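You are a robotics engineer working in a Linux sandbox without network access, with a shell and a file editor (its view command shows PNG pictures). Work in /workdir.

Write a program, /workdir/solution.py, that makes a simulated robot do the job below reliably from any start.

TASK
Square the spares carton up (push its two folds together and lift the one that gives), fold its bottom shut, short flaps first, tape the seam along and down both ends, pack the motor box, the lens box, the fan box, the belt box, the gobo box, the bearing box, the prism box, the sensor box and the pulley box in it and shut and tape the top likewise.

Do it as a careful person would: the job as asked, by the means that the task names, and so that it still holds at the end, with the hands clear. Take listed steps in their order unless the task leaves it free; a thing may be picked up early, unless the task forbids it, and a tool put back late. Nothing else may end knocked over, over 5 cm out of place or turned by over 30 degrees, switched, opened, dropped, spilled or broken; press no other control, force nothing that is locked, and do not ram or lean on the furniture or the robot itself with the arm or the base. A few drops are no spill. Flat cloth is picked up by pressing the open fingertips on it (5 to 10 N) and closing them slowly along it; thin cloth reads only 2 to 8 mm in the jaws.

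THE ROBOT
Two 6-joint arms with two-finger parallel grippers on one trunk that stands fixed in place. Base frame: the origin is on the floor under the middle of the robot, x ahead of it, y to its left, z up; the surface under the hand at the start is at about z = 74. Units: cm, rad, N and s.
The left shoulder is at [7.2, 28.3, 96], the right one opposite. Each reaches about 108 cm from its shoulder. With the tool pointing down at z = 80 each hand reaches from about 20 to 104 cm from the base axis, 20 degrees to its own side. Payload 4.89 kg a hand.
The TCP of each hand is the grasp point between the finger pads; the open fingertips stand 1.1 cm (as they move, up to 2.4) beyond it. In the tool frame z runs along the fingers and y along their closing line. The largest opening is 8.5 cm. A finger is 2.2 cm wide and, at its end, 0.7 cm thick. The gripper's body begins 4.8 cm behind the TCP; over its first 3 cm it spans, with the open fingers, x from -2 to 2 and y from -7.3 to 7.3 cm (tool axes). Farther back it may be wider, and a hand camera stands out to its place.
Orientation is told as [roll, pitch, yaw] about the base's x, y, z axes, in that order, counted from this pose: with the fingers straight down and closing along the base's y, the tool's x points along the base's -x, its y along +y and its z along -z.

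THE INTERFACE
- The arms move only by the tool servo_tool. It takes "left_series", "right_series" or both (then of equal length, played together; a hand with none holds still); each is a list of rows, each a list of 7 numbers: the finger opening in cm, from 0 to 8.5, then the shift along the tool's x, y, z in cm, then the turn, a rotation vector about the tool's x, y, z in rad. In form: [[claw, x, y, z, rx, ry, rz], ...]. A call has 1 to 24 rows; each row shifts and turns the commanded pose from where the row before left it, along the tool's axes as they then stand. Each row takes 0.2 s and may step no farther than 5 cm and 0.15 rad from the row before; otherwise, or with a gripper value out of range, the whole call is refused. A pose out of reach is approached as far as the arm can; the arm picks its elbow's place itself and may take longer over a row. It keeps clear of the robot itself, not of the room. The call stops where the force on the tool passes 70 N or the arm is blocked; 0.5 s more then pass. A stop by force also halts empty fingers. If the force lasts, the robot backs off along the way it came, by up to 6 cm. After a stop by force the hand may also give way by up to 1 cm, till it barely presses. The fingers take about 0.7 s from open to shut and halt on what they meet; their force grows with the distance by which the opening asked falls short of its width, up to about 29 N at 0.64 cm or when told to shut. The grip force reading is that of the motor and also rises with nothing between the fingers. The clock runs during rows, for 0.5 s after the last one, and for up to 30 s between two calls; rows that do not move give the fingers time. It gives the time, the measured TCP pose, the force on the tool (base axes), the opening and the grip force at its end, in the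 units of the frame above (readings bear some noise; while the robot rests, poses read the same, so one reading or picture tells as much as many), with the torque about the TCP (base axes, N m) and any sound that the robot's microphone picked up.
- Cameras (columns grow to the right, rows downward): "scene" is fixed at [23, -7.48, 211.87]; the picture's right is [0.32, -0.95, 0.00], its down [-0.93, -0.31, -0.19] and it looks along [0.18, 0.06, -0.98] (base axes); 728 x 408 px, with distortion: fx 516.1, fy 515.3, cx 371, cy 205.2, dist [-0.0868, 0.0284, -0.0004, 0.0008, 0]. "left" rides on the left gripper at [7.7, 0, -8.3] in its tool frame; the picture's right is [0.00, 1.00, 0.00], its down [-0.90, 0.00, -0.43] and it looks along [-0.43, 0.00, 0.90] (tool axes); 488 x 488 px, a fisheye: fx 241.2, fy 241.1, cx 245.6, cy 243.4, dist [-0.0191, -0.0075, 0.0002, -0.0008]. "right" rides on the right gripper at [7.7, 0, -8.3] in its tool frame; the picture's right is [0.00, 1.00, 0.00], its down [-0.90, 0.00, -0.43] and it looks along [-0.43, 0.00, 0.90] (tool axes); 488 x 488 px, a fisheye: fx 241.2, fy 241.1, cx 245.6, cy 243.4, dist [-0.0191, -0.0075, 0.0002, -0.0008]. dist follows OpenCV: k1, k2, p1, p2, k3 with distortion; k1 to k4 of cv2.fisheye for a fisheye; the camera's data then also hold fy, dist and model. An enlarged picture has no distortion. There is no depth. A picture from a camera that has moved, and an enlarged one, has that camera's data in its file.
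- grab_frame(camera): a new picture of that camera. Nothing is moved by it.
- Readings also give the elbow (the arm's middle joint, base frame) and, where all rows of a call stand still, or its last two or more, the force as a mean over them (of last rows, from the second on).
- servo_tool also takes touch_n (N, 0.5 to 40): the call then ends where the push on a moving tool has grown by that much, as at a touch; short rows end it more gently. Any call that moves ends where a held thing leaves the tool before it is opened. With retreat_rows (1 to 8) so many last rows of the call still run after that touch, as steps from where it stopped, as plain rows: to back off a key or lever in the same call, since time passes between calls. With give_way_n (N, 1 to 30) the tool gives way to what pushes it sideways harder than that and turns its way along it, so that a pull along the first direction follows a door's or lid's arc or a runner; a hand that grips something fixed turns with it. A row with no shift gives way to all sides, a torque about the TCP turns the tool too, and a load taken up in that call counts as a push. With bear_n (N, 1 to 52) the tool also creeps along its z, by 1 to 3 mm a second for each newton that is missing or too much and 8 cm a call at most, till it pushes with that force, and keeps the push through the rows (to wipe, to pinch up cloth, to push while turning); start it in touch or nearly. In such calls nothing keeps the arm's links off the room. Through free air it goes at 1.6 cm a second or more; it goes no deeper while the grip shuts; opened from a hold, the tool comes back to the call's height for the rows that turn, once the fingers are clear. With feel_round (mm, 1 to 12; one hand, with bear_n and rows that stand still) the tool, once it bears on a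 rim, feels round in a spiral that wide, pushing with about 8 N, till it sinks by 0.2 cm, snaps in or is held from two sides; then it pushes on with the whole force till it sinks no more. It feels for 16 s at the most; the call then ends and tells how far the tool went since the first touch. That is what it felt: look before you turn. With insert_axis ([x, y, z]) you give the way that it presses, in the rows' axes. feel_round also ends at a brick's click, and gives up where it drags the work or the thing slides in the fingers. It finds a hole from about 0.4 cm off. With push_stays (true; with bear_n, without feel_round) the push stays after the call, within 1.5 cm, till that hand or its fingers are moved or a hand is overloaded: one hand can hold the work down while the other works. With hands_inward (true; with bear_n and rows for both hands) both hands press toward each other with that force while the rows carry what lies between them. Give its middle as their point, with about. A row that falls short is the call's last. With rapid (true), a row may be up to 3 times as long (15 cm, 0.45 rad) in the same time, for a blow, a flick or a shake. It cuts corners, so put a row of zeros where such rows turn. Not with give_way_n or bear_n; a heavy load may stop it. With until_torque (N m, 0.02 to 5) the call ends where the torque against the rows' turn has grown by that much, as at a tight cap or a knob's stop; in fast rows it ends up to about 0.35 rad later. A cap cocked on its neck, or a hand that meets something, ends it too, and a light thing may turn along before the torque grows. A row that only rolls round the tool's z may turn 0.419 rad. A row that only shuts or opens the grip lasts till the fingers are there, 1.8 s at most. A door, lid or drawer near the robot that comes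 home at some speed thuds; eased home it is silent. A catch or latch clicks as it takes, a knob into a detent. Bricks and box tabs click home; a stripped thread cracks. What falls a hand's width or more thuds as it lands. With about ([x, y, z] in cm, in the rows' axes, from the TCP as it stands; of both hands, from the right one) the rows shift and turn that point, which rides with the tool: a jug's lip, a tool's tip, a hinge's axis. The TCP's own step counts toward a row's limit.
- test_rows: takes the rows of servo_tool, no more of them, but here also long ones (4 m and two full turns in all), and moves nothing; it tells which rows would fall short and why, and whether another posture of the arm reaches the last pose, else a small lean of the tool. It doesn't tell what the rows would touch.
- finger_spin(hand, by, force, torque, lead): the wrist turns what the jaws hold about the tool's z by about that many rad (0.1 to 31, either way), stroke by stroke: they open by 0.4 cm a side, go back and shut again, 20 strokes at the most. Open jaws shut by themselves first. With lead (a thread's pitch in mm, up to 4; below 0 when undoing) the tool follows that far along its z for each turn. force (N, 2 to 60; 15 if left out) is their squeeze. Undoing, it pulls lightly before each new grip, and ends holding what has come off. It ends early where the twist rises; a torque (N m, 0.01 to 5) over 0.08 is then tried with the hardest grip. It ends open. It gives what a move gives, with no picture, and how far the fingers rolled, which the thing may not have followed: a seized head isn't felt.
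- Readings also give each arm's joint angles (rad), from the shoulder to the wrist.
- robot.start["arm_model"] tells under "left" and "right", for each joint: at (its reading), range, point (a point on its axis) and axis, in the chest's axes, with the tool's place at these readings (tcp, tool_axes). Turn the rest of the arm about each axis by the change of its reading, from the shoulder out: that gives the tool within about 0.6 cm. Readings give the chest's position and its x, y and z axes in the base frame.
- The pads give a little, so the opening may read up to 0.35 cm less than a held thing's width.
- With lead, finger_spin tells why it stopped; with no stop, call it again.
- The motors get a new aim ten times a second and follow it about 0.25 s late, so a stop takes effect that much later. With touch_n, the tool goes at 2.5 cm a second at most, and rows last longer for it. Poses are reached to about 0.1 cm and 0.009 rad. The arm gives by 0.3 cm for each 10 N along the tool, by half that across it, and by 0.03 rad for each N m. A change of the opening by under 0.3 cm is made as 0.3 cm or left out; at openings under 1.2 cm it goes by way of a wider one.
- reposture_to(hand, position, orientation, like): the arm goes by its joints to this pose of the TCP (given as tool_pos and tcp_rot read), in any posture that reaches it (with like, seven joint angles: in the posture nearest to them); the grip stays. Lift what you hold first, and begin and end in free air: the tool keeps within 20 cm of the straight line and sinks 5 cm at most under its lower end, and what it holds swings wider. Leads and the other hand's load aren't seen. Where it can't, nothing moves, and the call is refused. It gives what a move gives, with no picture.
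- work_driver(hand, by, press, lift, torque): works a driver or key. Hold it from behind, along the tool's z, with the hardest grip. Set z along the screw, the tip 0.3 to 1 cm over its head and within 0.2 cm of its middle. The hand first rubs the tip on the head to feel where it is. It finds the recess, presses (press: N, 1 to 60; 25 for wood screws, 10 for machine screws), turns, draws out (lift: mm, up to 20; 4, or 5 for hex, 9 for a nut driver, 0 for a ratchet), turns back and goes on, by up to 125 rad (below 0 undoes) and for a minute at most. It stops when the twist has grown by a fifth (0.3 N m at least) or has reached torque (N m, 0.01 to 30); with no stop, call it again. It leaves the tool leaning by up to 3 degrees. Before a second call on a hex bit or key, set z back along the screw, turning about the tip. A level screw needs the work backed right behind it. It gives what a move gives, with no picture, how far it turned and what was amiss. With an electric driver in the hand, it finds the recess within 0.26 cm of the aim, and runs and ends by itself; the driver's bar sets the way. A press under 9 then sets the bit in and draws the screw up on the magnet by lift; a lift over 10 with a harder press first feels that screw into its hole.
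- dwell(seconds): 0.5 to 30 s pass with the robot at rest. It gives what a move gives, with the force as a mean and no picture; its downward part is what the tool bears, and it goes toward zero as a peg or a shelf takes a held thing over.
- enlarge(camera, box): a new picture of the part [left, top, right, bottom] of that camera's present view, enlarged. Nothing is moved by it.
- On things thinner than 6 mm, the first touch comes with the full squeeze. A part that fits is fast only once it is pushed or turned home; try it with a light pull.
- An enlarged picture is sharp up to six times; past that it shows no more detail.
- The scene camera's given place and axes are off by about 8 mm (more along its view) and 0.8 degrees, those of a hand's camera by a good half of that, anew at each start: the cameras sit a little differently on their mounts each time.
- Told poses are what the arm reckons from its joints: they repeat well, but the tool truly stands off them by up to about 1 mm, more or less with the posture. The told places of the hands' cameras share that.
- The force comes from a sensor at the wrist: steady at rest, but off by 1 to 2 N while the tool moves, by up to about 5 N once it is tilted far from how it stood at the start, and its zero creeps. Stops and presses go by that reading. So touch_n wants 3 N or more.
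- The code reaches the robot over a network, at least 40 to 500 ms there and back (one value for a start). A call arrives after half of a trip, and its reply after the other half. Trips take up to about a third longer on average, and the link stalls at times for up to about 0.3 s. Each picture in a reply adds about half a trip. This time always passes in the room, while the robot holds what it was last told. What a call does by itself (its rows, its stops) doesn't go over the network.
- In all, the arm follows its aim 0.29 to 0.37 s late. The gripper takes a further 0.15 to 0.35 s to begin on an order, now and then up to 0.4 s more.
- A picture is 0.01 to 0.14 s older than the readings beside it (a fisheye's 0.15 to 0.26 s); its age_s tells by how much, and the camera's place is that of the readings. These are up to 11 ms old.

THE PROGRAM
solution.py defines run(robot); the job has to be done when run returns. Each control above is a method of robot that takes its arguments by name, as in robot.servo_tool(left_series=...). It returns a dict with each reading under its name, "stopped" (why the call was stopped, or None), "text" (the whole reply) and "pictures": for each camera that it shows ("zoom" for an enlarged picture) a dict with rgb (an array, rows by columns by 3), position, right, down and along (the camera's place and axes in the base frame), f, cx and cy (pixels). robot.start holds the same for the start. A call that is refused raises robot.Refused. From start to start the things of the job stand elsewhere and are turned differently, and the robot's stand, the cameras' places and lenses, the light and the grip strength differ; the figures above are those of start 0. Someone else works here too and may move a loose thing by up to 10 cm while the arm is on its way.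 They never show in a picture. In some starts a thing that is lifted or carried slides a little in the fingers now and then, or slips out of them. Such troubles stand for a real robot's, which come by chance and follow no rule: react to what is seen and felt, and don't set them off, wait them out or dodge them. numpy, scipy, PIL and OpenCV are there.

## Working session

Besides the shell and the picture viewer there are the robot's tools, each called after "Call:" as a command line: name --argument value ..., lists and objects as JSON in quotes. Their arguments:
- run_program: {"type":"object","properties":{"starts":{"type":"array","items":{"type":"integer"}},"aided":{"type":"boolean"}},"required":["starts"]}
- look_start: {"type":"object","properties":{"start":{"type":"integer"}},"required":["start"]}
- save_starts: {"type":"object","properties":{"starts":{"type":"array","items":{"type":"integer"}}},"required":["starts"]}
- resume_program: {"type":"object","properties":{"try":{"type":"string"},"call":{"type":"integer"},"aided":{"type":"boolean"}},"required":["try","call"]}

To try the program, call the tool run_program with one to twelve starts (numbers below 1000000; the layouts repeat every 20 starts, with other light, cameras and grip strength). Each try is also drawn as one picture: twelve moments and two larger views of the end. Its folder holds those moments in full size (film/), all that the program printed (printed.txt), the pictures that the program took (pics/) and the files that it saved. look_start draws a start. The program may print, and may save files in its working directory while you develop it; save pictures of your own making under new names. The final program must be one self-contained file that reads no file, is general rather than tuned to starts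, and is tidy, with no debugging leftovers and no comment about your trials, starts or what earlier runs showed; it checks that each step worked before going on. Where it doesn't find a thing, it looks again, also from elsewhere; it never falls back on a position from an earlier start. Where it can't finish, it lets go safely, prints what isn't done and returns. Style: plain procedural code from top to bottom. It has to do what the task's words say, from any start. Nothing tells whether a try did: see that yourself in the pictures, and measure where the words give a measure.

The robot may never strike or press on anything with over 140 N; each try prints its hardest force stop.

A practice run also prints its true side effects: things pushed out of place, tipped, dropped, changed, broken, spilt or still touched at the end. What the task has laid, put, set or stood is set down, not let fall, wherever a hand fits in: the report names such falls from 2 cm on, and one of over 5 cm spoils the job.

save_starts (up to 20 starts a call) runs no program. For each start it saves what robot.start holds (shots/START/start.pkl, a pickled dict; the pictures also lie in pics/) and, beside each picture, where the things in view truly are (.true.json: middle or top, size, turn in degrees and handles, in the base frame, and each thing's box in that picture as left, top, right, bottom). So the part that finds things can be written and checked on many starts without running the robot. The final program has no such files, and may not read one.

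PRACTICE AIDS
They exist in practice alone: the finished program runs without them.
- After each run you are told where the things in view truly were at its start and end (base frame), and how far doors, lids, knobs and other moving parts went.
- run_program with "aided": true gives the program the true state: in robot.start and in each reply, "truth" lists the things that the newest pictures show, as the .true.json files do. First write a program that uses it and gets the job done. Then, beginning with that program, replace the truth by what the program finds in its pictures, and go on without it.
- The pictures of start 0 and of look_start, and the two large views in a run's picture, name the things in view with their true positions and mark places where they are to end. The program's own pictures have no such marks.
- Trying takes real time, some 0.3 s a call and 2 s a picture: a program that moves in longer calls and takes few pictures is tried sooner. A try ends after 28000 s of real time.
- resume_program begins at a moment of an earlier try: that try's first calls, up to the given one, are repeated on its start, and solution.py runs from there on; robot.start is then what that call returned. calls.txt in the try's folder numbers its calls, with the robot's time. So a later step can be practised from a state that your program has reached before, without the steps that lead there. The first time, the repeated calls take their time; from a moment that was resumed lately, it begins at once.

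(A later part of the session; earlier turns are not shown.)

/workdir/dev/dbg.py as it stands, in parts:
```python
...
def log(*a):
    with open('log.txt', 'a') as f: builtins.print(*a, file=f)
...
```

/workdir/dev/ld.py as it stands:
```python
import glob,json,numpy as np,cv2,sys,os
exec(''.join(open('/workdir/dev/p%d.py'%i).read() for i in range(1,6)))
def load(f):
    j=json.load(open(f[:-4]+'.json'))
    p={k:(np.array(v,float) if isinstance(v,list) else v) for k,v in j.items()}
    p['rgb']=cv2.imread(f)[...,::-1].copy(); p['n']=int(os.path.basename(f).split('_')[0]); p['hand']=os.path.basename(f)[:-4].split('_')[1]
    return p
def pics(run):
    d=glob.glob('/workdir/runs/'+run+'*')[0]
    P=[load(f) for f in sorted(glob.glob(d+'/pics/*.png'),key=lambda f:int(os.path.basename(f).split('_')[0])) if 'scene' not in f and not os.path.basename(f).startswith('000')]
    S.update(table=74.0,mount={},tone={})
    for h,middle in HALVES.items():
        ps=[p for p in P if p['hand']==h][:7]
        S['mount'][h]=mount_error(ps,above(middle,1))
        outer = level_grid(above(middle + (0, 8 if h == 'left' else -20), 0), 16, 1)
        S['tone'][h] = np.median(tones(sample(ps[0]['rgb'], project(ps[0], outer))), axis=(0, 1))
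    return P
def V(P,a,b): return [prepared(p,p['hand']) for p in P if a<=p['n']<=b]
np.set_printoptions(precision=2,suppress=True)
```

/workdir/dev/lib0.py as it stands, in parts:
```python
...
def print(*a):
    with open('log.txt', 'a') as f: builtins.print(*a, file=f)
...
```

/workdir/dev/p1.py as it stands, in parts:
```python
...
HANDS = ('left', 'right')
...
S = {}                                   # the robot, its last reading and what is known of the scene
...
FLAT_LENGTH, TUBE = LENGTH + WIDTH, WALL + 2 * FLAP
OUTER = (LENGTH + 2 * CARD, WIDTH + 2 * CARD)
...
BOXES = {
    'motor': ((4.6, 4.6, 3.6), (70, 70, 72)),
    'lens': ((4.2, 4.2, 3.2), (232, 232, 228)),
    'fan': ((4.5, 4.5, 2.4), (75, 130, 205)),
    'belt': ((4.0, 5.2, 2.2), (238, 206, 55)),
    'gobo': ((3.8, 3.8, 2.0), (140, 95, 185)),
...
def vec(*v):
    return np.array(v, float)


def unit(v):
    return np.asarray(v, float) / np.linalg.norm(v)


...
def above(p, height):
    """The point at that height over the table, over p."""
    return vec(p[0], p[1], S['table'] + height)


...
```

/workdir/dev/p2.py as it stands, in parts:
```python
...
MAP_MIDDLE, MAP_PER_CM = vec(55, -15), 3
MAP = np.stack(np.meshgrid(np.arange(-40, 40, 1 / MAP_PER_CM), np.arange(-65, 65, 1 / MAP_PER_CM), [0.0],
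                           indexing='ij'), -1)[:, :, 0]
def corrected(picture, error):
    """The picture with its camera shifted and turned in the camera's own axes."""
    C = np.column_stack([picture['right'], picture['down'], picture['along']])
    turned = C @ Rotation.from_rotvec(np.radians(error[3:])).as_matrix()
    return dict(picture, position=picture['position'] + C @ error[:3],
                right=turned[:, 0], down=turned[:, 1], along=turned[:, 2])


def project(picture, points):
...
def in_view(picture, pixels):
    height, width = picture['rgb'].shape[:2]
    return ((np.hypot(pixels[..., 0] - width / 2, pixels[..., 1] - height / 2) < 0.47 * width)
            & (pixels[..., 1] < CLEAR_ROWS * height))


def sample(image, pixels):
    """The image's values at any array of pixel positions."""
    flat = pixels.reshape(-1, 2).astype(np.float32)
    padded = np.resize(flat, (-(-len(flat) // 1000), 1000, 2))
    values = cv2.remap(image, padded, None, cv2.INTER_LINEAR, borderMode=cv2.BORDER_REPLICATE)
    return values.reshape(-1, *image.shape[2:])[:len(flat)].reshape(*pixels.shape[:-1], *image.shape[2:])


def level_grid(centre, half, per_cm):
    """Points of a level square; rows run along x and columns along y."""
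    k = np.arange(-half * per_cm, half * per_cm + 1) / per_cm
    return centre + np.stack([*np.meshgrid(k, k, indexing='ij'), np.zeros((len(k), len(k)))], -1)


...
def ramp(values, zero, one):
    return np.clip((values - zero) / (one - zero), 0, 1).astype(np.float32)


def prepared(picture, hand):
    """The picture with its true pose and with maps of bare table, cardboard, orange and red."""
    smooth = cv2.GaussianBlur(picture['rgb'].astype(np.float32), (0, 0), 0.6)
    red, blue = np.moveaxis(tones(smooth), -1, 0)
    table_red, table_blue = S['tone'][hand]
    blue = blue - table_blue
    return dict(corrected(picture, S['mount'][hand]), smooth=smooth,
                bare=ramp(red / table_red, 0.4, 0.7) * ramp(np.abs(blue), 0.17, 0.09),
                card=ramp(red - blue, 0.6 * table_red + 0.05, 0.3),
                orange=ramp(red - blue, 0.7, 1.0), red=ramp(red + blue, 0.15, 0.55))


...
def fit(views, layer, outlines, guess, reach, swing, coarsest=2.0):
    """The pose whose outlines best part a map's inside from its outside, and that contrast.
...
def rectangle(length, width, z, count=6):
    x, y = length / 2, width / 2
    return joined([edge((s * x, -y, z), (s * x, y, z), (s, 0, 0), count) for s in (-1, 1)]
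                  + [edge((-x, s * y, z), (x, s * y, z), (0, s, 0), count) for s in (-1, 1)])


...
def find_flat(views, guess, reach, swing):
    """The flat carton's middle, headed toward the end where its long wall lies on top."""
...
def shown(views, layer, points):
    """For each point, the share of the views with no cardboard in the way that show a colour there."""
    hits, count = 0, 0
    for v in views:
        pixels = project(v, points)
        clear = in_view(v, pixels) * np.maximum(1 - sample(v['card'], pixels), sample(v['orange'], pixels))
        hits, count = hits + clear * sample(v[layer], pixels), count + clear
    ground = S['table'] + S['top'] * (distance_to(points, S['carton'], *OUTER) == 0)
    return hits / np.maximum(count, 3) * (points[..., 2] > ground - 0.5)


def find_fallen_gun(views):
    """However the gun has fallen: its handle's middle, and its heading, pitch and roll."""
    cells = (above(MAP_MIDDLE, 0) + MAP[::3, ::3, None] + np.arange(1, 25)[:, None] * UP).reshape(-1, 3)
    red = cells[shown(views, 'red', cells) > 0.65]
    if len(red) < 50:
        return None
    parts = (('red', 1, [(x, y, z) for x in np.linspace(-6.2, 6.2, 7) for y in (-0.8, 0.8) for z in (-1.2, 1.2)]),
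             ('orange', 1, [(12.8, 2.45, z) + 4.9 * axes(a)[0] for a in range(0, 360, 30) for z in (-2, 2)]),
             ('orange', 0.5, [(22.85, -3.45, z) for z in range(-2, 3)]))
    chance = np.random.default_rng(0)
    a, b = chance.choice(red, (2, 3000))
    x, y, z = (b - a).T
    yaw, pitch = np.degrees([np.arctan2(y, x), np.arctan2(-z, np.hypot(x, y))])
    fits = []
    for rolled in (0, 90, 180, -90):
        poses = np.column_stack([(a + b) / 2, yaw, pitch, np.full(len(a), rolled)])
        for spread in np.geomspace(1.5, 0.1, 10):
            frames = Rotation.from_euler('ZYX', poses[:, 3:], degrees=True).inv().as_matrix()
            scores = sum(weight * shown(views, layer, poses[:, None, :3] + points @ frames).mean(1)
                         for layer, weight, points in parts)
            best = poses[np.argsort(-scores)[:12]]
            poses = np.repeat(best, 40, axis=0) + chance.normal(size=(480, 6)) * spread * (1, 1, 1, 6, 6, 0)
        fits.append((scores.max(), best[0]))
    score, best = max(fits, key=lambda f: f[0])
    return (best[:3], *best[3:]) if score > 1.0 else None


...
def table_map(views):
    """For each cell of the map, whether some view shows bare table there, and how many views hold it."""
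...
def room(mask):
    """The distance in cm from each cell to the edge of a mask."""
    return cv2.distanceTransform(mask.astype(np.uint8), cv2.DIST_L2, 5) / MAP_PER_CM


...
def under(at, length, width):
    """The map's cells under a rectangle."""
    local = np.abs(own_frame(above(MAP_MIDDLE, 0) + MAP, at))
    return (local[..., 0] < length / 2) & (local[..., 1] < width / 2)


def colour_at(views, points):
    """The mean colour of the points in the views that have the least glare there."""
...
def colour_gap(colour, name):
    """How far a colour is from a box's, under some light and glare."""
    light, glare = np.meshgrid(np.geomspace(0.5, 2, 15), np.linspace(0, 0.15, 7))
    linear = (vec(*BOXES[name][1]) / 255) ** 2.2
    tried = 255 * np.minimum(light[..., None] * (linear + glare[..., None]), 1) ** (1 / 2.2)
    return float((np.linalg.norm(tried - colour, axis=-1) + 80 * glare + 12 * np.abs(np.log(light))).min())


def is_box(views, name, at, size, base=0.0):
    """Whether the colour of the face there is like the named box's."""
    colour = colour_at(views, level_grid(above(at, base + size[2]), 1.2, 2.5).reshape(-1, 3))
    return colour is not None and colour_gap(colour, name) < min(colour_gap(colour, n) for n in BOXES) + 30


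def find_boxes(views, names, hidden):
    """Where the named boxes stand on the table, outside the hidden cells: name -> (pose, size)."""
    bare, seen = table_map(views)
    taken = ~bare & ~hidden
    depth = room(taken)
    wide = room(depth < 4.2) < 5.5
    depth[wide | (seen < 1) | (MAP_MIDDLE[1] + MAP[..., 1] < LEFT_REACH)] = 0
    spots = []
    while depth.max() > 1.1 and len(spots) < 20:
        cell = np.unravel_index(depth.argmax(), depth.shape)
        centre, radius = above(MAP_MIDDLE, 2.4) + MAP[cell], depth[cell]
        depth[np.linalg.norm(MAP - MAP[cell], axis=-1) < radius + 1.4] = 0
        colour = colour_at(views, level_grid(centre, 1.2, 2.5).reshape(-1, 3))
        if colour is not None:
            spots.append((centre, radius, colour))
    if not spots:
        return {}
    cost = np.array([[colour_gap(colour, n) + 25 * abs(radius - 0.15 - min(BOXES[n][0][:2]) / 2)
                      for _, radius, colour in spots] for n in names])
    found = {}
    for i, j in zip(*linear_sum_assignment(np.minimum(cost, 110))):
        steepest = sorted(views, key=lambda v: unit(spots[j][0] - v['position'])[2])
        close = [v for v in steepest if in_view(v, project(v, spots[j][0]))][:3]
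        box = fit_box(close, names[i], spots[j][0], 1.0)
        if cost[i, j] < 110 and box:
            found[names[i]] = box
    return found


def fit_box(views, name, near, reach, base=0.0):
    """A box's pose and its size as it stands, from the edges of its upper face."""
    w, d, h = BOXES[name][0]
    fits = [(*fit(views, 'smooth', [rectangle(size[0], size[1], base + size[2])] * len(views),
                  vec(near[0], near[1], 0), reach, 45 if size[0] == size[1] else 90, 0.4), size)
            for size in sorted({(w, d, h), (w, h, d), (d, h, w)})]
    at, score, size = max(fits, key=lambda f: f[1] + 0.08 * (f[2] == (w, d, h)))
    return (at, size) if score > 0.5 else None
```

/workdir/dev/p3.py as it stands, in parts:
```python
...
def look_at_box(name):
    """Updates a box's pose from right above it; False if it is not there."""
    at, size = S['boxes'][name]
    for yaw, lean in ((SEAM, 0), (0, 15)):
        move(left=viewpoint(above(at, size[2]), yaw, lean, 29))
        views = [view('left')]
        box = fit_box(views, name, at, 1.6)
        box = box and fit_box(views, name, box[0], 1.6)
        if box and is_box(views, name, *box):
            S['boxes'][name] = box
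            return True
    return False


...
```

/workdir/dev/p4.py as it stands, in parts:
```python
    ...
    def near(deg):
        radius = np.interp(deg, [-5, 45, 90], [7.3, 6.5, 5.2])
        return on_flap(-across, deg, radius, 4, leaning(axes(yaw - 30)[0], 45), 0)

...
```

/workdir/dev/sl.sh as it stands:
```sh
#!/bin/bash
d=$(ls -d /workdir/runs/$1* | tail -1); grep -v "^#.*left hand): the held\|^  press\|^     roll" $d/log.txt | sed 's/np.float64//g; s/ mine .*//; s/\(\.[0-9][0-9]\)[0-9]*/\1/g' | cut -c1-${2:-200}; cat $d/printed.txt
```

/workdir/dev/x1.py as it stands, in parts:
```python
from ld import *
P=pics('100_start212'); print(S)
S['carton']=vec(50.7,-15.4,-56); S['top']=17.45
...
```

View /tmp/m.png

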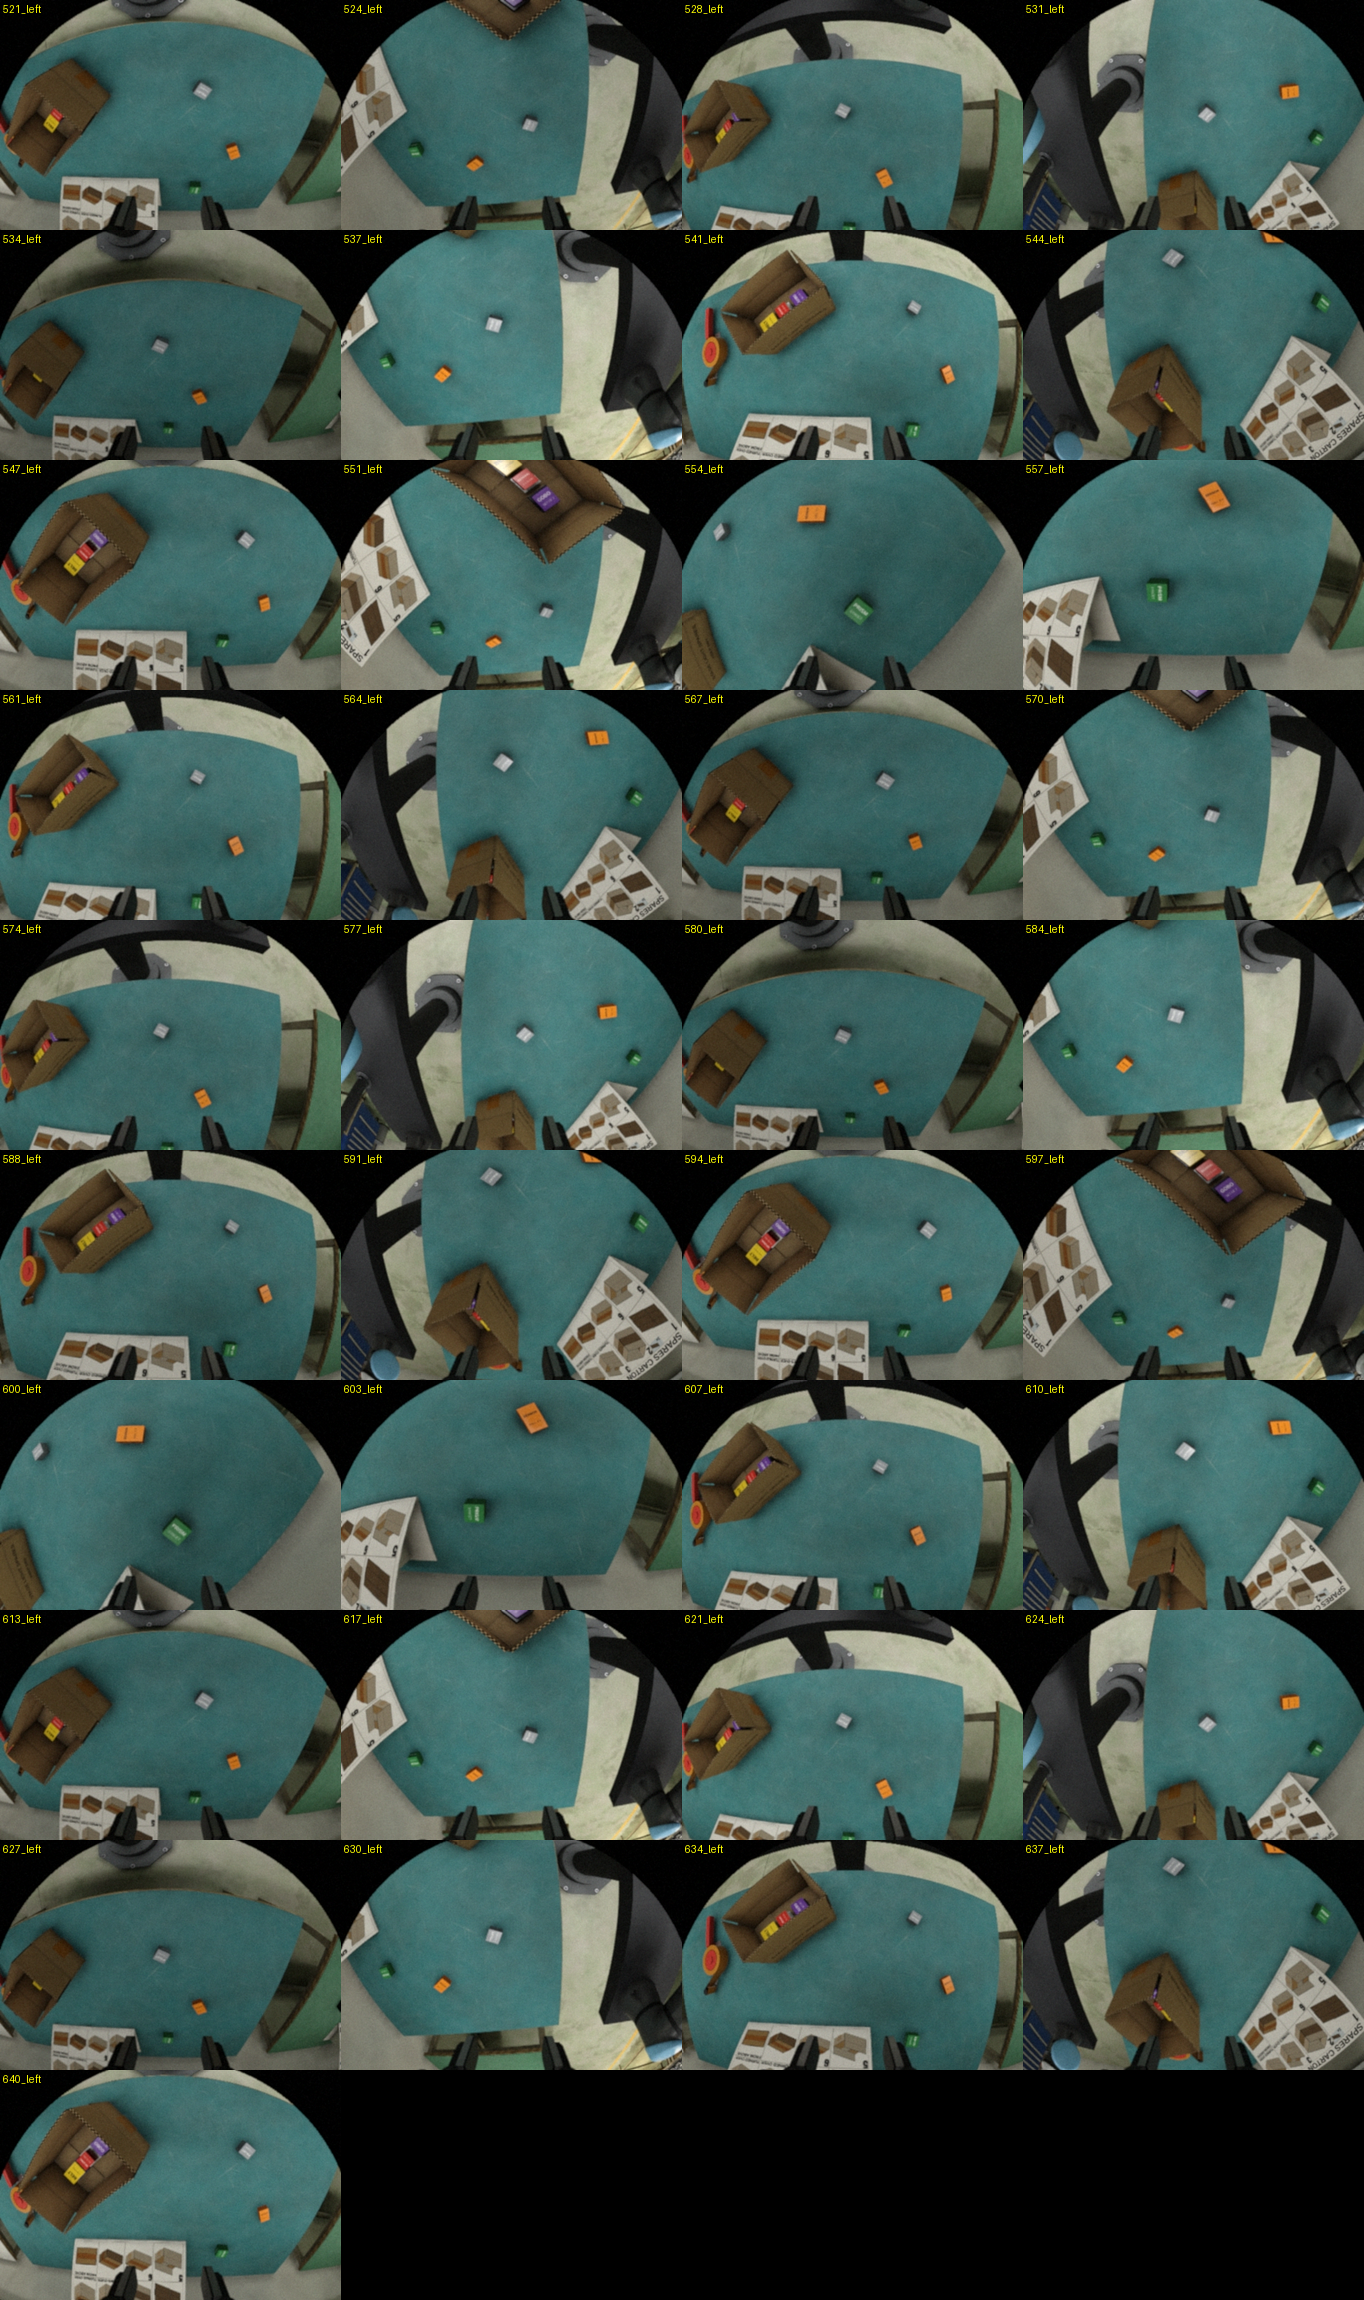

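```bash
cd /workdir/dev; cat > x2.py <<'E'
from ld import *
P=pics('100_start217'); print(S)
car=(vec(49.9,-14.8,-56),*OUTER); hidden=under(*car)
ims=[]
for a,b in((561,570),(574,584),(588,597)):
    views=V(P,a,b)
    bare, seen = table_map(views)
    taken = ~bare & ~hidden
    depth = room(taken)
    wide = room(depth < 4.2) < 5.5
    c=((vec(85.7,22.6)-MAP_MIDDLE-MAP[0,0,:2])*3).astype(int)
    print('depth',depth[c[0]-3:c[0]+4,c[1]-3:c[1]+4].max(),'wide',wide[tuple(c)],'seen',seen[tuple(c)], colour_at(views, level_grid(above(vec(85.7,22.6),2.4), 1.2, 2.5).reshape(-1, 3)))
    print(find_boxes(views,['prism','sensor','pulley'],hidden))
    im=np.dstack([taken*255,wide*120,seen*50]).astype(np.uint8); cv2.circle(im,tuple(map(int,c[::-1])),10,(0,255,255),1); ims.append(im)
    ims.append(np.hstack([cv2.resize(np.dstack([v['bare'][:300]*255]*3).astype(np.uint8),(390,240)) for v in views[:1]]))
cv2.imwrite('/tmp/m.png',np.vstack([np.hstack(ims[::2]),np.hstack(ims[1::2])]))
E
python3 x2.py
```

```text
{'table': 74.0, 'mount': {'left': array([ 0.32, -0.3 , -0.66,  0.41, -0.4 ,  0.28]), 'right': array([ 0.07, -0.15, -0.7 ,  0.11,  0.21, -0.03])}, 'tone': {'left': array([-0.45, -0.02], dtype=float32), 'right': array([-0.47, -0.02], dtype=float32)}}
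depth 2.3333333 wide False seen 3 [ 58.9  111.9   68.64]
{'sensor': (array([ 67.75,  32.79, -60.56]), (3.2, 5.0, 2.0)), 'pulley': (array([ 48.67,  20.96, -29.7 ]), (3.2, 3.2, 2.6))}
depth 2.3989666 wide False seen 3 [ 72.64 127.7   81.48]
{'sensor': (array([ 67.67,  32.79, -61.4 ]), (3.2, 5.0, 2.0)), 'pulley': (array([ 48.54,  21.  , -29.7 ]), (3.2, 3.2, 2.6))}
depth 2.6635666 wide False seen 3 [ 67.09 121.08  75.84]
{'sensor': (array([ 67.88,  32.75, -60.56]), (3.2, 5.0, 2.0)), 'pulley': (array([ 48.75,  20.92, -28.56]), (3.2, 3.2, 2.6))}
```

View /tmp/m.png

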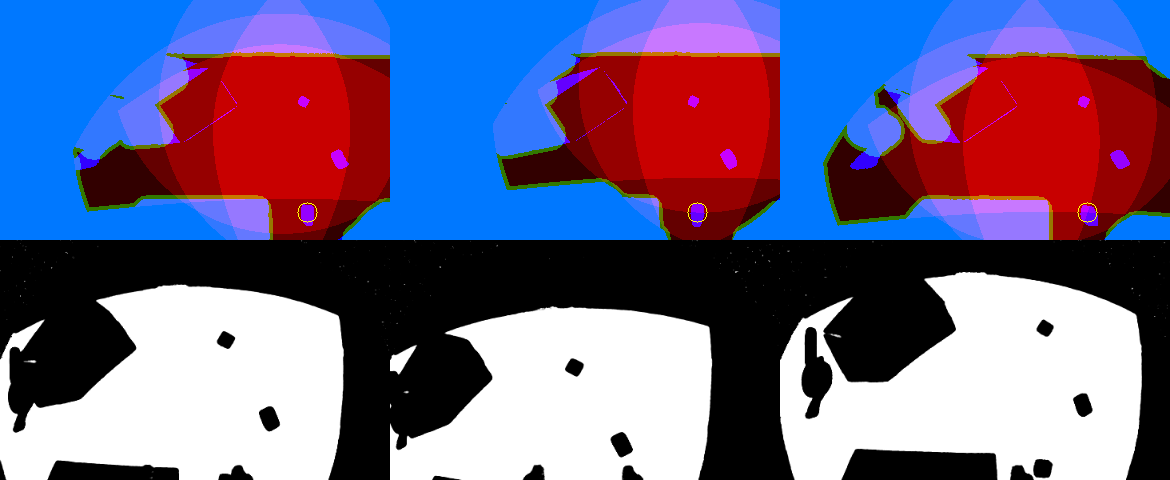

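```bash
cd /workdir/dev; cat > x2.py <<'E'
from ld import *
import ld
P=pics('100_start217')
car=(vec(49.9,-14.8,-56),*OUTER); hidden=under(*car)
_fit=ld.fit
def f2(*a):
    r=_fit(*a); print('   fit',a[3][:2],'->',r); return r
ld.fit=f2
for a,b in((561,570),(574,584),(588,597)):
    views=V(P,a,b)
    print(find_boxes(views,['prism'],hidden))
    print(colour_gap(colour_at(views, level_grid(above(vec(85.7,22.6),2.4), 1.2, 2.5).reshape(-1, 3)),'prism'))
    print('at truth', fit_box(views[1:],'prism',vec(85.7,22.6),1.0))
for n in (554,557): print(n, fit_box(V(P,n,n),'prism',vec(85.7,22.6),1.6))
E
python3 x2.py
```

```text
   fit [85.33 22.33] -> (array([84.33, 21.42, -6.06]), 0.4632095760769314)
   fit [85.33 22.33] -> (array([85.42, 21.46, -5.48]), 0.45080651177300346)
{}
16.591006247684568
   fit [85.7 22.6] -> (array([84.33, 21.39, -6.06]), 0.46275965372721356)
   fit [85.7 22.6] -> (array([85.41, 21.43, -5.48]), 0.44969039493136936)
at truth None
   fit [86.   22.33] -> (array([ 84.13,  21.08, -85.85]), 0.3995829025904338)
   fit [86.   22.33] -> (array([85.33, 22.33, -4.57]), 0.4682791233062744)
{}
10.492485820477938
   fit [85.7 22.6] -> (array([84.16, 22.31, -7.07]), 0.4867268006006877)
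   fit [85.7 22.6] -> (array([85.33, 22.35, -5.48]), 0.4667044480641683)
at truth None
   fit [86.33 22.67] -> (array([84.54, 21.29,  1.01]), 0.4834957917531331)
   fit [86.33 22.67] -> (array([85.42, 21.37, -1.83]), 0.4582056204477946)
{}
10.562343343538606
   fit [85.7 22.6] -> (array([84.58, 21.35,  1.01]), 0.45030256177558275)
   fit [85.7 22.6] -> (array([85.53, 22.31, -3.66]), 0.4411791768567315)
at truth None
   fit [85.7 22.6] -> (array([85.4 , 22.4 , -3.64]), 0.6900693575541178)
   fit [85.7 22.6] -> (array([85.65, 22.6 , -4.39]), 0.7275276184082031)
554 (array([85.65, 22.6 , -4.39]), (4.0, 4.0, 3.0))
   fit [85.7 22.6] -> (array([85.05, 23.25, -4.85]), 0.6391879320144653)
   fit [85.7 22.6] -> (array([85.5 , 22.55, -4.39]), 0.6420562267303467)
557 (array([85.5 , 22.55, -4.39]), (4.0, 4.0, 3.0))
```

```bash
cd /workdir/dev; cat > x3.py <<'E'
from ld import *
import ld,sys
runs=[os.path.basename(d) for r in sys.argv[1:] for d in sorted(glob.glob('/workdir/runs/%s_start*'%r))]
def fb(views,name,near,reach):
    w,d,h=BOXES[name][0]; size=(w,d,h)
    return fit(views,'smooth',[rectangle(w,d,h)]*len(views),vec(near[0],near[1],0),reach,45 if w==d else 90,0.4)
def even(v):
    lv=np.median(v['smooth'][v['bare']>0.6][:,1]); return dict(v,smooth=v['smooth']*150/lv),lv
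for r in runs:
    P=pics(r); P=[p for h in HANDS for p in [q for q in P if q['hand']==h][:7]]
    views=[prepared(p,p['hand']) for p in P]
    c=find_flat([views[0],views[7]]+views[1:7]+views[8:],vec(50,-20,-60),24,90)
    B=find_boxes(views,list(BOXES),under(c,FLAT_LENGTH+1,TUBE+1))
    out=[]
    for n in ('prism','motor','fan','gobo','pulley'):
        if n not in B: out.append(n+' MISSING'); continue
        at=B[n][0]; p=above(at,2.4)
        close=[v for v in sorted(views,key=lambda v: unit(p-v['position'])[2]) if in_view(v,project(v,p))][:3]
        a,s=fb(close,n,at,1.0); ev=[even(v) for v in close]; b,t=fb([e[0] for e in ev],n,at,1.0)
        out.append('%s %.2f/%.2f d%.2f'%(n,s,t,np.linalg.norm((a-b)[:2])))
        if n=='prism': out.append('lv%d'%np.mean([e[1] for e in ev]))
    print(r[4:],len(B),' '.join(out),flush=True)
E
(python3 x3.py 100 > /tmp/a.txt &  python3 x3.py 097 > /tmp/b.txt; wait); cat /tmp/a.txt /tmp/b.txt
```

```text
start212 9 prism 0.89/0.89 d0.00 lv148 motor 0.83/0.83 d0.00 fan 0.91/0.91 d0.00 gobo 0.99/0.99 d0.00 pulley 0.99/0.99 d0.00
start213 9 prism 0.88/0.93 d0.04 lv109 motor 0.69/0.78 d0.00 fan 0.87/0.94 d0.00 gobo 0.86/0.93 d0.00 pulley 0.96/0.99 d0.04
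start214 9 prism 0.66/0.74 d0.00 lv117 motor 0.69/0.77 d0.00 fan 0.94/0.97 d0.00 gobo 0.85/0.91 d0.00 pulley 0.99/1.00 d0.00
start215 9 prism 0.77/0.78 d0.00 lv144 motor 0.80/0.82 d0.00 fan 0.95/0.97 d0.04 gobo 0.84/0.86 d0.00 pulley 0.99/0.99 d0.00
start216 9 prism 0.76/0.74 d0.00 lv158 motor 0.79/0.77 d0.00 fan 0.95/0.94 d0.00 gobo 0.97/0.96 d0.00 pulley 0.98/0.97 d0.00
start217 9 prism 0.57/0.70 d0.06 lv104 motor 0.61/0.74 d0.00 fan 0.73/0.85 d0.06 gobo 0.91/0.97 d0.00 pulley 0.95/0.99 d0.00
start218 9 prism 0.87/0.92 d0.00 lv121 motor 0.57/0.64 d0.00 fan 0.89/0.94 d0.00 gobo 0.89/0.94 d0.00 pulley 0.97/0.99 d0.00
start219 9 prism 0.57/0.70 d0.00 lv109 motor 0.55/0.72 d0.04 fan 0.87/0.95 d0.00 gobo 0.78/0.90 d0.00 pulley 0.98/0.99 d0.00
start220 9 prism 0.78/0.85 d0.00 lv119 motor 0.57/0.69 d0.00 fan 0.93/0.96 d0.00 gobo 0.86/0.93 d0.00 pulley 0.95/0.98 d0.00
start221 9 prism 0.81/0.86 d0.00 lv123 motor 0.72/0.80 d0.00 fan 0.94/0.97 d0.00 gobo 0.87/0.90 d0.00 pulley 0.95/0.98 d0.00
start222 9 prism 0.89/0.89 d0.00 lv145 motor 0.83/0.85 d0.00 fan 0.91/0.92 d0.00 gobo 0.95/0.96 d0.00 pulley 0.98/0.99 d0.00
start223 9 prism 0.78/0.82 d0.00 lv133 motor 0.76/0.80 d0.00 fan 0.79/0.83 d0.00 gobo 0.93/0.95 d0.00 pulley 0.99/0.99 d0.00
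start200 9 prism 0.79/0.87 d0.04 lv119 motor 0.61/0.70 d0.00 fan 0.94/0.97 d0.04 gobo 0.90/0.95 d0.00 pulley 0.97/0.99 d0.04
start201 9 prism 0.83/0.83 d0.00 lv151 motor 0.77/0.77 d0.00 fan 0.95/0.95 d0.00 gobo 0.90/0.90 d0.00 pulley 0.97/0.97 d0.00
start202 9 prism 0.86/0.90 d0.00 lv117 motor 0.76/0.83 d0.00 fan 0.88/0.93 d0.00 gobo 0.93/0.96 d0.00 pulley 0.98/0.99 d0.00
start203 9 prism 0.69/0.82 d0.00 lv97 motor 0.74/0.84 d0.04 fan 0.71/0.83 d0.00 gobo 0.87/0.95 d0.00 pulley 0.97/0.99 d0.00
start204 9 prism 0.81/0.83 d0.00 lv142 motor 0.79/0.82 d0.00 fan 0.84/0.86 d0.00 gobo 0.95/0.96 d0.00 pulley 0.97/0.98 d0.00
start205 9 prism 0.74/0.79 d0.04 lv126 motor 0.88/0.91 d0.00 fan 0.81/0.87 d0.00 gobo 0.82/0.88 d0.00 pulley 0.98/0.99 d0.00
start206 9 prism 0.72/0.68 d0.00 lv164 motor 0.76/0.75 d0.00 fan 0.94/0.93 d0.00 gobo 0.94/0.92 d0.00 pulley 0.93/0.93 d0.00
start207 9 prism 0.84/0.85 d0.00 lv142 motor 0.78/0.80 d0.00 fan 0.87/0.88 d0.00 gobo 0.83/0.84 d0.00 pulley 0.98/0.99 d0.00
start208 9 prism 0.85/0.90 d0.00 lv115 motor 0.76/0.83 d0.00 fan 0.89/0.95 d0.00 gobo 0.84/0.91 d0.00 pulley 0.97/0.99 d0.00
start209 9 prism 0.69/0.79 d0.00 lv115 motor 0.59/0.69 d0.04 fan 0.72/0.86 d0.06 gobo 0.86/0.94 d0.00 pulley 0.98/0.99 d0.00
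start210 9 prism 0.82/0.83 d0.00 lv139 motor 0.77/0.79 d0.00 fan 0.94/0.95 d0.00 gobo 0.92/0.93 d0.00 pulley 0.98/0.99 d0.00
start211 9 prism 0.67/0.75 d0.04 lv115 motor 0.74/0.82 d0.06 fan 0.95/0.98 d0.00 gobo 0.89/0.94 d0.00 pulley 0.98/0.99 d0.00
```

```bash
cd /workdir/dev; mkdir -p bak100; cp p?.py bak100/; cat > sub.py <<'E'
def sub(f,*pairs):
    s=open(f).read()
    for a,b in pairs:
        assert s.count(a)==1,(f,a,s.count(a))
        s=s.replace(a,b)
    open(f,'w').write(s)
E
python3 - <<'E'
from sub import sub
sub('p2.py',
('''    """The picture with its true pose and with maps of bare table, cardboard, orange and red."""''',
 '''    """The picture with its true pose, evened out in brightness, and with maps of bare table, cardboard and red."""'''),
('''    return dict(corrected(picture, S['mount'][hand]), smooth=smooth,
                bare=ramp(red / table_red, 0.4, 0.7) * ramp(np.abs(blue), 0.17, 0.09),
                card=ramp(red - blue, 0.6 * table_red + 0.05, 0.3),
                orange=ramp(red - blue, 0.7, 1.0), red=ramp(red + blue, 0.15, 0.55))''',
'''    bare = ramp(red / table_red, 0.4, 0.7) * ramp(np.abs(blue), 0.17, 0.09)
    even = smooth * (160 / np.average(smooth[..., 1], weights=bare + 0.01))
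    return dict(corrected(picture, S['mount'][hand]), smooth=smooth, even=even, bare=bare,
                card=ramp(red - blue, 0.6 * table_red + 0.05, 0.3), red=ramp(red + blue, 0.15, 0.55))'''),
('''        clear = in_view(v, pixels) * np.maximum(1 - sample(v['card'], pixels), sample(v['orange'], pixels))
        hits, count = hits + clear * sample(v[layer], pixels), count + clear''',
'''        hit = sample(v[layer], pixels)
        clear = in_view(v, pixels) * np.maximum(1 - sample(v['card'], pixels), hit)
        hits, count = hits + clear * hit, count + clear'''),
("('orange', 1, [","('card', 1, ["),("('orange', 0.5, [","('card', 0.5, ["),
('''def is_box(views, name, at, size, base=0.0):''','''def is_box(views, name, at, size):'''),
("above(at, base + size[2])","above(at, size[2])"),
("        box = fit_box(close, names[i], spots[j][0], 1.0)","        box = fit_box(close, names[i], spots[j][0], 1.0, 0.35)"),
("def fit_box(views, name, near, reach, base=0.0):\n    \"\"\"A box's pose and its size as it stands, from the edges of its upper face.\"\"\"",
 "def fit_box(views, name, near, reach, contrast=0.5):\n    \"\"\"A box's pose and its size as it stands, if the edges of its upper face show with that contrast.\"\"\""),
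("    fits = [(*fit(views, 'smooth', [rectangle(size[0], size[1], base + size[2])] * len(views),","    fits = [(*fit(views, 'even', [rectangle(*size)] * len(views),"),
("if score > 0.5 else None\n","if score > contrast else None\n"),
("    return (best[:3], *best[3:]) if score > 1.0 else None","    S['sc'] = [(round(float(f[0]), 2), int(f[1][5])) for f in fits]\n    return (best[:3], *best[3:]) if score > 1.0 else None"))
E
grep -l "find_fallen_gun" ../runs/*/log.txt | tail -30; grep -h "find_fallen_gun" ../runs/0[89]*/log.txt | cut -c1-150 | sed 's/np.float64//g' | tail -30
```

```text
../runs/080_start122/log.txt
../runs/081_start122/log.txt
../runs/082_start122/log.txt
../runs/083_start122/log.txt
../runs/084_start122/log.txt
../runs/085_start122/log.txt
../runs/086_start122/log.txt
../runs/087_start122/log.txt
../runs/088_start125/log.txt
../runs/089_start108/log.txt
../runs/089_start126/log.txt
../runs/089_start130/log.txt
../runs/093_start108/log.txt
../runs/095_start131/log.txt
../runs/097_start206/log.txt
../runs/097_start208/log.txt
  find_fallen_gun() #286 -> (array([ 76.88, -59.81,  76.82]), (169.62135505379112), (-23.485898030899936), (-90.0))
  find_fallen_gun() #344 -> (array([ 53.15, -59.89,  76.98]), (21.163336089430015), (-23.850574689294184), (-90.0))
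  find_fallen_gun() #401 -> (array([ 52.29, -60.15,  76.91]), (21.18280529044641), (-23.88367937993692), (-90.0))
  find_fallen_gun() #458 -> (array([ 52.1 , -61.77,  76.88]), (27.77705424538976), (-23.28076288621899), (-90.0))
  find_fallen_gun() #346 -> (array([42.31, -2.16, 90.12]), (128.6800070482706), (46.54401876287314), (-90.0))
  find_fallen_gun() #444 -> (array([ 77.19, -76.32,  78.39]), (136.6703874404944), (-17.547954249461057), (-90.0))
  find_fallen_gun() #448 -> (array([ 51.69, -74.79,  76.98]), (102.24556688781634), (-23.5438636612834), (-90.0))
  find_fallen_gun() #426 -> (array([ 42.34, -61.59,  77.26]), (54.248077942959824), (4.092576248206216), (0.0))
  find_fallen_gun() #267 -> (array([ 76.84, -59.77,  76.88]), (169.26940953175222), (-23.355032347369722), (-90.0))
  find_fallen_gun() #326 -> (array([ 41.27, -64.22,  77.  ]), (21.28510594752316), (-24.41544838194417), (-90.0))
  find_fallen_gun() #384 -> (array([ 39.71, -61.38,  76.95]), (21.655669929357103), (-24.57587521330355), (-90.0))
  find_fallen_gun() #442 -> (array([ 39.74, -61.91,  77.  ]), (23.594423157239095), (-24.26828380465037), (-90.0))
  find_fallen_gun() #500 -> (array([ 52.43, -56.55,  90.26]), (21.100596036314656), (47.59501771453174), (-90.0))
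  find_fallen_gun() #557 -> (array([ 51.31, -56.83,  90.34]), (18.427831068183814), (50.640208156074905), (-90.0))
  find_fallen_gun() #267 -> (array([ 76.8 , -59.86,  76.78]), (169.14741581080426), (-23.8920350429081), (-90.0))
  find_fallen_gun() #328 -> (array([ 47.2 , -62.72,  75.3 ]), (34.92400384874584), (-3.4026270337140256), (180.0))
  find_fallen_gun() #386 -> (array([ 43.63, -58.27,  76.83]), (51.658883148199244), (-22.889898379839657), (-90.0))
  find_fallen_gun() #286 -> (array([ 76.78, -59.83,  76.78]), (169.17492182043748), (-23.664448343411273), (-90.0))
  find_fallen_gun() #322 -> (array([ 75.94, -55.48,  77.02]), (119.02240230813273), (-23.542956032568213), (-90.0))
  find_fallen_gun() #270 -> (array([ 79.01, -50.68,  76.69]), (129.5520041230586), (-24.048621254516384), (-90.0))
  find_fallen_gun() #323 -> (array([ 91.27, -64.54,  76.66]), (130.0777411182845), (-19.520858370564564), (-90.0))
  find_fallen_gun() #763 -> (array([ 77.35, -55.59,  77.82]), (151.0554842311316), (-21.1724182511815), (-90.0))
  find_fallen_gun() #664 -> (array([ 62.24, -40.47,  75.96]), (-59.487390488468414), (1.0996951401101547), (0.0))
  find_fallen_gun() #323 -> (array([ 90.09, -63.69,  78.06]), (129.58248701706316), (-18.452504337019377), (-90.0))
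  find_fallen_gun() #374 -> (array([ 87.2 , -67.81,  78.14]), (128.93555788545464), (-18.665667283754427), (-90.0))
  find_fallen_gun() #364 -> (array([58.53, 10.02, 77.23]), (177.8195540830786), (3.9751993764754365), (0.0))
  find_fallen_gun() #401 -> (array([ 63.99, -68.85,  75.65]), (18.014258780494952), (-0.26566787377211554), (0.0))
  find_fallen_gun() #452 -> (array([ 70.04, -39.85,  76.65]), (-68.54403958295055), (-21.377392732792266), (-90.0))
  find_fallen_gun() #763 -> (array([ 65.39, -56.34,  77.09]), (13.897985396241882), (3.10365433784871), (0.0))
```

```bash
cd /workdir/dev; cat > x4.py <<'E'
from ld import *
import pickle,re
cases=[]
for f in sorted(glob.glob('/workdir/runs/0[789]*/log.txt')):
    for m in re.finditer(r'find_fallen_gun\(\) #(\d+) -> (.*)',open(f).read()):
        cases.append((os.path.dirname(f),int(m[1]),re.sub(r'np.float64|array|[()\[\]]','',m[2])))
k=int(sys.argv[1])
for d,n,old in cases[k::2]:
    qs=[q for q in sorted(glob.glob(d+'/q*.pkl')) if int(q[-7:-4])<=n][-8:]
    st=sorted(glob.glob(d+'/state_*.pkl'),key=os.path.getmtime)
    if not st or len(qs)<8: continue
    blobs=[pickle.load(open(s,'rb')) for s in st]
    if k==9: print(type(blobs[0]), [type(b) for b in blobs[0]]); q=pickle.load(open(qs[0],'rb')); print(type(q), [type(b) for b in q]); break
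E
python3 x4.py 9; cat rs.py; grep -n "pkl" dbg.py
```

```text
<class 'dict'> [<class 'str'>, <class 'str'>, <class 'str'>, <class 'str'>, <class 'str'>, <class 'str'>, <class 'str'>, <class 'str'>, <class 'str'>, <class 'str'>, <class 'str'>, <class 'str'>, <class 'str'>, <class 'str'>, <class 'str'>, <class 'str'>, <class 'str'>, <class 'str'>]
<class 'dict'> [<class 'str'>, <class 'str'>, <class 'str'>, <class 'str'>, <class 'str'>, <class 'str'>, <class 'str'>, <class 'str'>, <class 'str'>, <class 'str'>, <class 'str'>, <class 'str'>, <class 'str'>, <class 'str'>, <class 'str'>]
# python3 rs.py RUN TAG -> st.py with BLOB, N0 ; prints the call to resume at
import sys,glob,zlib,base64,re
d=sorted(glob.glob('/workdir/runs/'+sys.argv[1]+'*'))[-1]
n=int(re.findall(r'== %s at #(\d+)'%sys.argv[2],open(d+'/log.txt').read())[-1])
open('/workdir/dev/st.py','w').write('BLOB=%r\nN0=%d\n'%(base64.b64encode(zlib.compress(open(d+'/state_%s.pkl'%sys.argv[2],'rb').read())),n)); print(d,n)
19:        pickle.dump(dict(p, truth=D.get('last'), cam=args.get('camera'), reading={a: b for a, b in S['reading'].items() if a not in ('pictures', 'truth', 'text', 'arm_model')}), open('q%03d.pkl' % D['n'], 'wb'))
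47:    pickle.dump({k: v for k, v in S.items() if k not in ('robot', 'reading')}, open('state_%s.pkl' % tag, 'wb'))
```

```bash
cd /workdir/dev; cat > x4.py <<'E'
from ld import *
import pickle,re
cases=[]
for f in sorted(glob.glob('/workdir/runs/0[789]*/log.txt')):
    t=open(f).read()
    for m in re.finditer(r'find_fallen_gun\(\) #(\d+) -> (.*)',t):
        tag=re.search(r'== (\w+) at',t[m.end():])
        cases.append((os.path.dirname(f),int(m[1]),' '.join('%.1f'%float(x) for x in re.findall(r'-?[\d.]+\d',m[2].replace('float64',''))),tag and tag[1]))
k=int(sys.argv[1])
def show(r): return None if r is None else ' '.join('%.1f'%x for x in (*r[0],*r[1:]))
for d,n,old,tag in cases[k::2]:
    qs=[q for q in sorted(glob.glob(d+'/q*.pkl')) if int(q[-7:-4])<=n][-8:]
    if not tag or len(qs)<8: continue
    S.update(pickle.load(open(d+'/state_%s.pkl'%tag,'rb')))
    ps=[pickle.load(open(q,'rb')) for q in qs]
    r=find_fallen_gun([prepared(p,p['cam']) for p in ps])
    print(d[-12:],n,'|',old,'|',show(r),'|',S.get('sc'),flush=True)
if k:
    P=pics('100_start212'); S['carton']=vec(50.7,-15.4,-56); S['top']=17.45
    print(show(find_fallen_gun(V(P,359,373))),S['sc'])
E
(python3 x4.py 0 > /tmp/a.txt &  python3 x4.py 1 > /tmp/b.txt; wait); cat /tmp/a.txt /tmp/b.txt | sort
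```

```text
080_start122 286 | 76.9 -59.8 76.8 169.6 -23.5 -90.0 | 76.7 -59.7 77.1 170.5 -23.1 -90.0 | [(1.58, 0), (1.77, 90), (1.62, 180), (2.1, -90)]
080_start122 344 | 53.1 -59.9 77.0 21.2 -23.9 -90.0 | 53.0 -59.8 77.2 20.1 -23.5 -90.0 | [(2.18, 0), (2.04, 90), (1.89, 180), (2.49, -90)]
080_start122 401 | 52.3 -60.1 76.9 21.2 -23.9 -90.0 | 52.2 -60.2 77.0 21.0 -24.1 -90.0 | [(2.16, 0), (2.03, 90), (1.88, 180), (2.49, -90)]
080_start122 458 | 52.1 -61.8 76.9 27.8 -23.3 -90.0 | 52.1 -61.7 77.0 27.4 -23.4 -90.0 | [(2.15, 0), (2.02, 90), (1.82, 180), (2.49, -90)]
081_start122 346 | 42.3 -2.2 90.1 128.7 46.5 -90.0 | 42.2 -2.2 90.4 131.3 49.4 -90.0 | [(2.18, 0), (2.22, 90), (1.95, 180), (2.4, -90)]
083_start122 448 | 51.7 -74.8 77.0 102.2 -23.5 -90.0 | 51.6 -74.9 77.1 103.0 -23.4 -90.0 | [(1.65, 0), (1.78, 90), (1.69, 180), (2.12, -90)]
084_start122 426 | 42.3 -61.6 77.3 54.2 4.1 0.0 | 42.2 -61.7 76.9 54.4 2.7 0.0 | [(2.28, 0), (1.71, 90), (1.6, 180), (1.72, -90)]
085_start122 267 | 76.8 -59.8 76.9 169.3 -23.4 -90.0 | 76.8 -59.7 77.2 171.2 -21.9 -90.0 | [(1.58, 0), (1.77, 90), (1.63, 180), (2.11, -90)]
085_start122 326 | 41.3 -64.2 77.0 21.3 -24.4 -90.0 | 41.7 -64.2 77.0 22.6 -24.4 -90.0 | [(1.89, 0), (1.74, 90), (1.72, 180), (2.34, -90)]
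085_start122 384 | 39.7 -61.4 77.0 21.7 -24.6 -90.0 | 39.7 -61.3 77.2 22.5 -23.9 -90.0 | [(1.82, 0), (1.91, 90), (1.75, 180), (2.32, -90)]
085_start122 442 | 39.7 -61.9 77.0 23.6 -24.3 -90.0 | 39.9 -61.8 77.2 24.2 -23.2 -90.0 | [(1.81, 0), (1.88, 90), (1.72, 180), (2.33, -90)]
085_start122 500 | 52.4 -56.5 90.3 21.1 47.6 -90.0 | 52.3 -56.4 90.5 19.9 49.7 -90.0 | [(2.06, 0), (1.89, 90), (1.91, 180), (2.46, -90)]
085_start122 557 | 51.3 -56.8 90.3 18.4 50.6 -90.0 | 51.4 -56.8 90.5 21.7 48.6 -90.0 | [(2.06, 0), (1.9, 90), (1.88, 180), (2.46, -90)]
086_start122 267 | 76.8 -59.9 76.8 169.1 -23.9 -90.0 | 76.8 -59.8 77.2 170.7 -23.2 -90.0 | [(1.57, 0), (1.76, 90), (1.62, 180), (2.1, -90)]
086_start122 328 | 47.2 -62.7 75.3 34.9 -3.4 180.0 | 47.2 -63.0 75.8 35.3 -3.7 180.0 | [(1.24, 0), (1.33, 90), (1.87, 180), (1.16, -90)]
086_start122 386 | 43.6 -58.3 76.8 51.7 -22.9 -90.0 | 43.8 -58.2 77.0 51.0 -23.0 -90.0 | [(1.87, 0), (2.06, 90), (1.94, 180), (2.4, -90)]
087_start122 286 | 76.8 -59.8 76.8 169.2 -23.7 -90.0 | 76.8 -59.7 77.1 171.1 -23.0 -90.0 | [(1.59, 0), (1.77, 90), (1.63, 180), (2.12, -90)]
088_start125 322 | 75.9 -55.5 77.0 119.0 -23.5 -90.0 | 75.9 -55.5 77.3 118.6 -22.7 -90.0 | [(2.04, 0), (2.09, 90), (2.19, 180), (2.47, -90)]
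089_start108 270 | 79.0 -50.7 76.7 129.6 -24.0 -90.0 | 79.2 -50.7 76.9 129.9 -23.2 -90.0 | [(1.98, 0), (2.02, 90), (1.86, 180), (2.46, -90)]
089_start126 763 | 77.3 -55.6 77.8 151.1 -21.2 -90.0 | 77.8 -55.9 77.2 151.5 -22.4 -90.0 | [(1.75, 0), (1.8, 90), (1.65, 180), (2.25, -90)]
089_start130 664 | 62.2 -40.5 76.0 -59.5 1.1 0.0 | 62.1 -40.3 76.9 -59.7 2.5 0.0 | [(2.4, 0), (1.85, 90), (1.92, 180), (1.82, -90)]
093_start108 323 | 90.1 -63.7 78.1 129.6 -18.5 -90.0 | 90.3 -64.0 77.0 131.6 -23.3 -90.0 | [(1.49, 0), (1.5, 90), (1.58, 180), (2.08, -90)]
093_start108 374 | 87.2 -67.8 78.1 128.9 -18.7 -90.0 | 87.9 -68.4 77.0 130.1 -22.7 -90.0 | [(1.52, 0), (1.48, 90), (1.55, 180), (2.06, -90)]
095_start131 364 | 58.5 10.0 77.2 177.8 4.0 0.0 | 58.4 10.2 76.0 177.2 1.1 0.0 | [(2.35, 0), (1.86, 90), (1.76, 180), (1.9, -90)]
097_start206 401 | 64.0 -68.8 75.7 18.0 -0.3 0.0 | 64.4 -68.1 76.3 17.3 1.4 0.0 | [(2.42, 0), (1.75, 90), (1.89, 180), (1.75, -90)]
097_start206 452 | 70.0 -39.9 76.7 -68.5 -21.4 -90.0 | 70.0 -40.2 77.4 -68.3 -20.9 -90.0 | [(2.1, 0), (2.06, 90), (1.92, 180), (2.2, -90)]
097_start208 763 | 65.4 -56.3 77.1 13.9 3.1 0.0 | 65.6 -56.5 76.8 15.1 3.0 0.0 | [(2.44, 0), (1.75, 90), (1.68, 180), (1.68, -90)]
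46.7 -39.4 76.7 -21.3 2.1 0.0 [(2.23, 0), (1.7, 90), (1.58, 180), (1.73, -90)]
```

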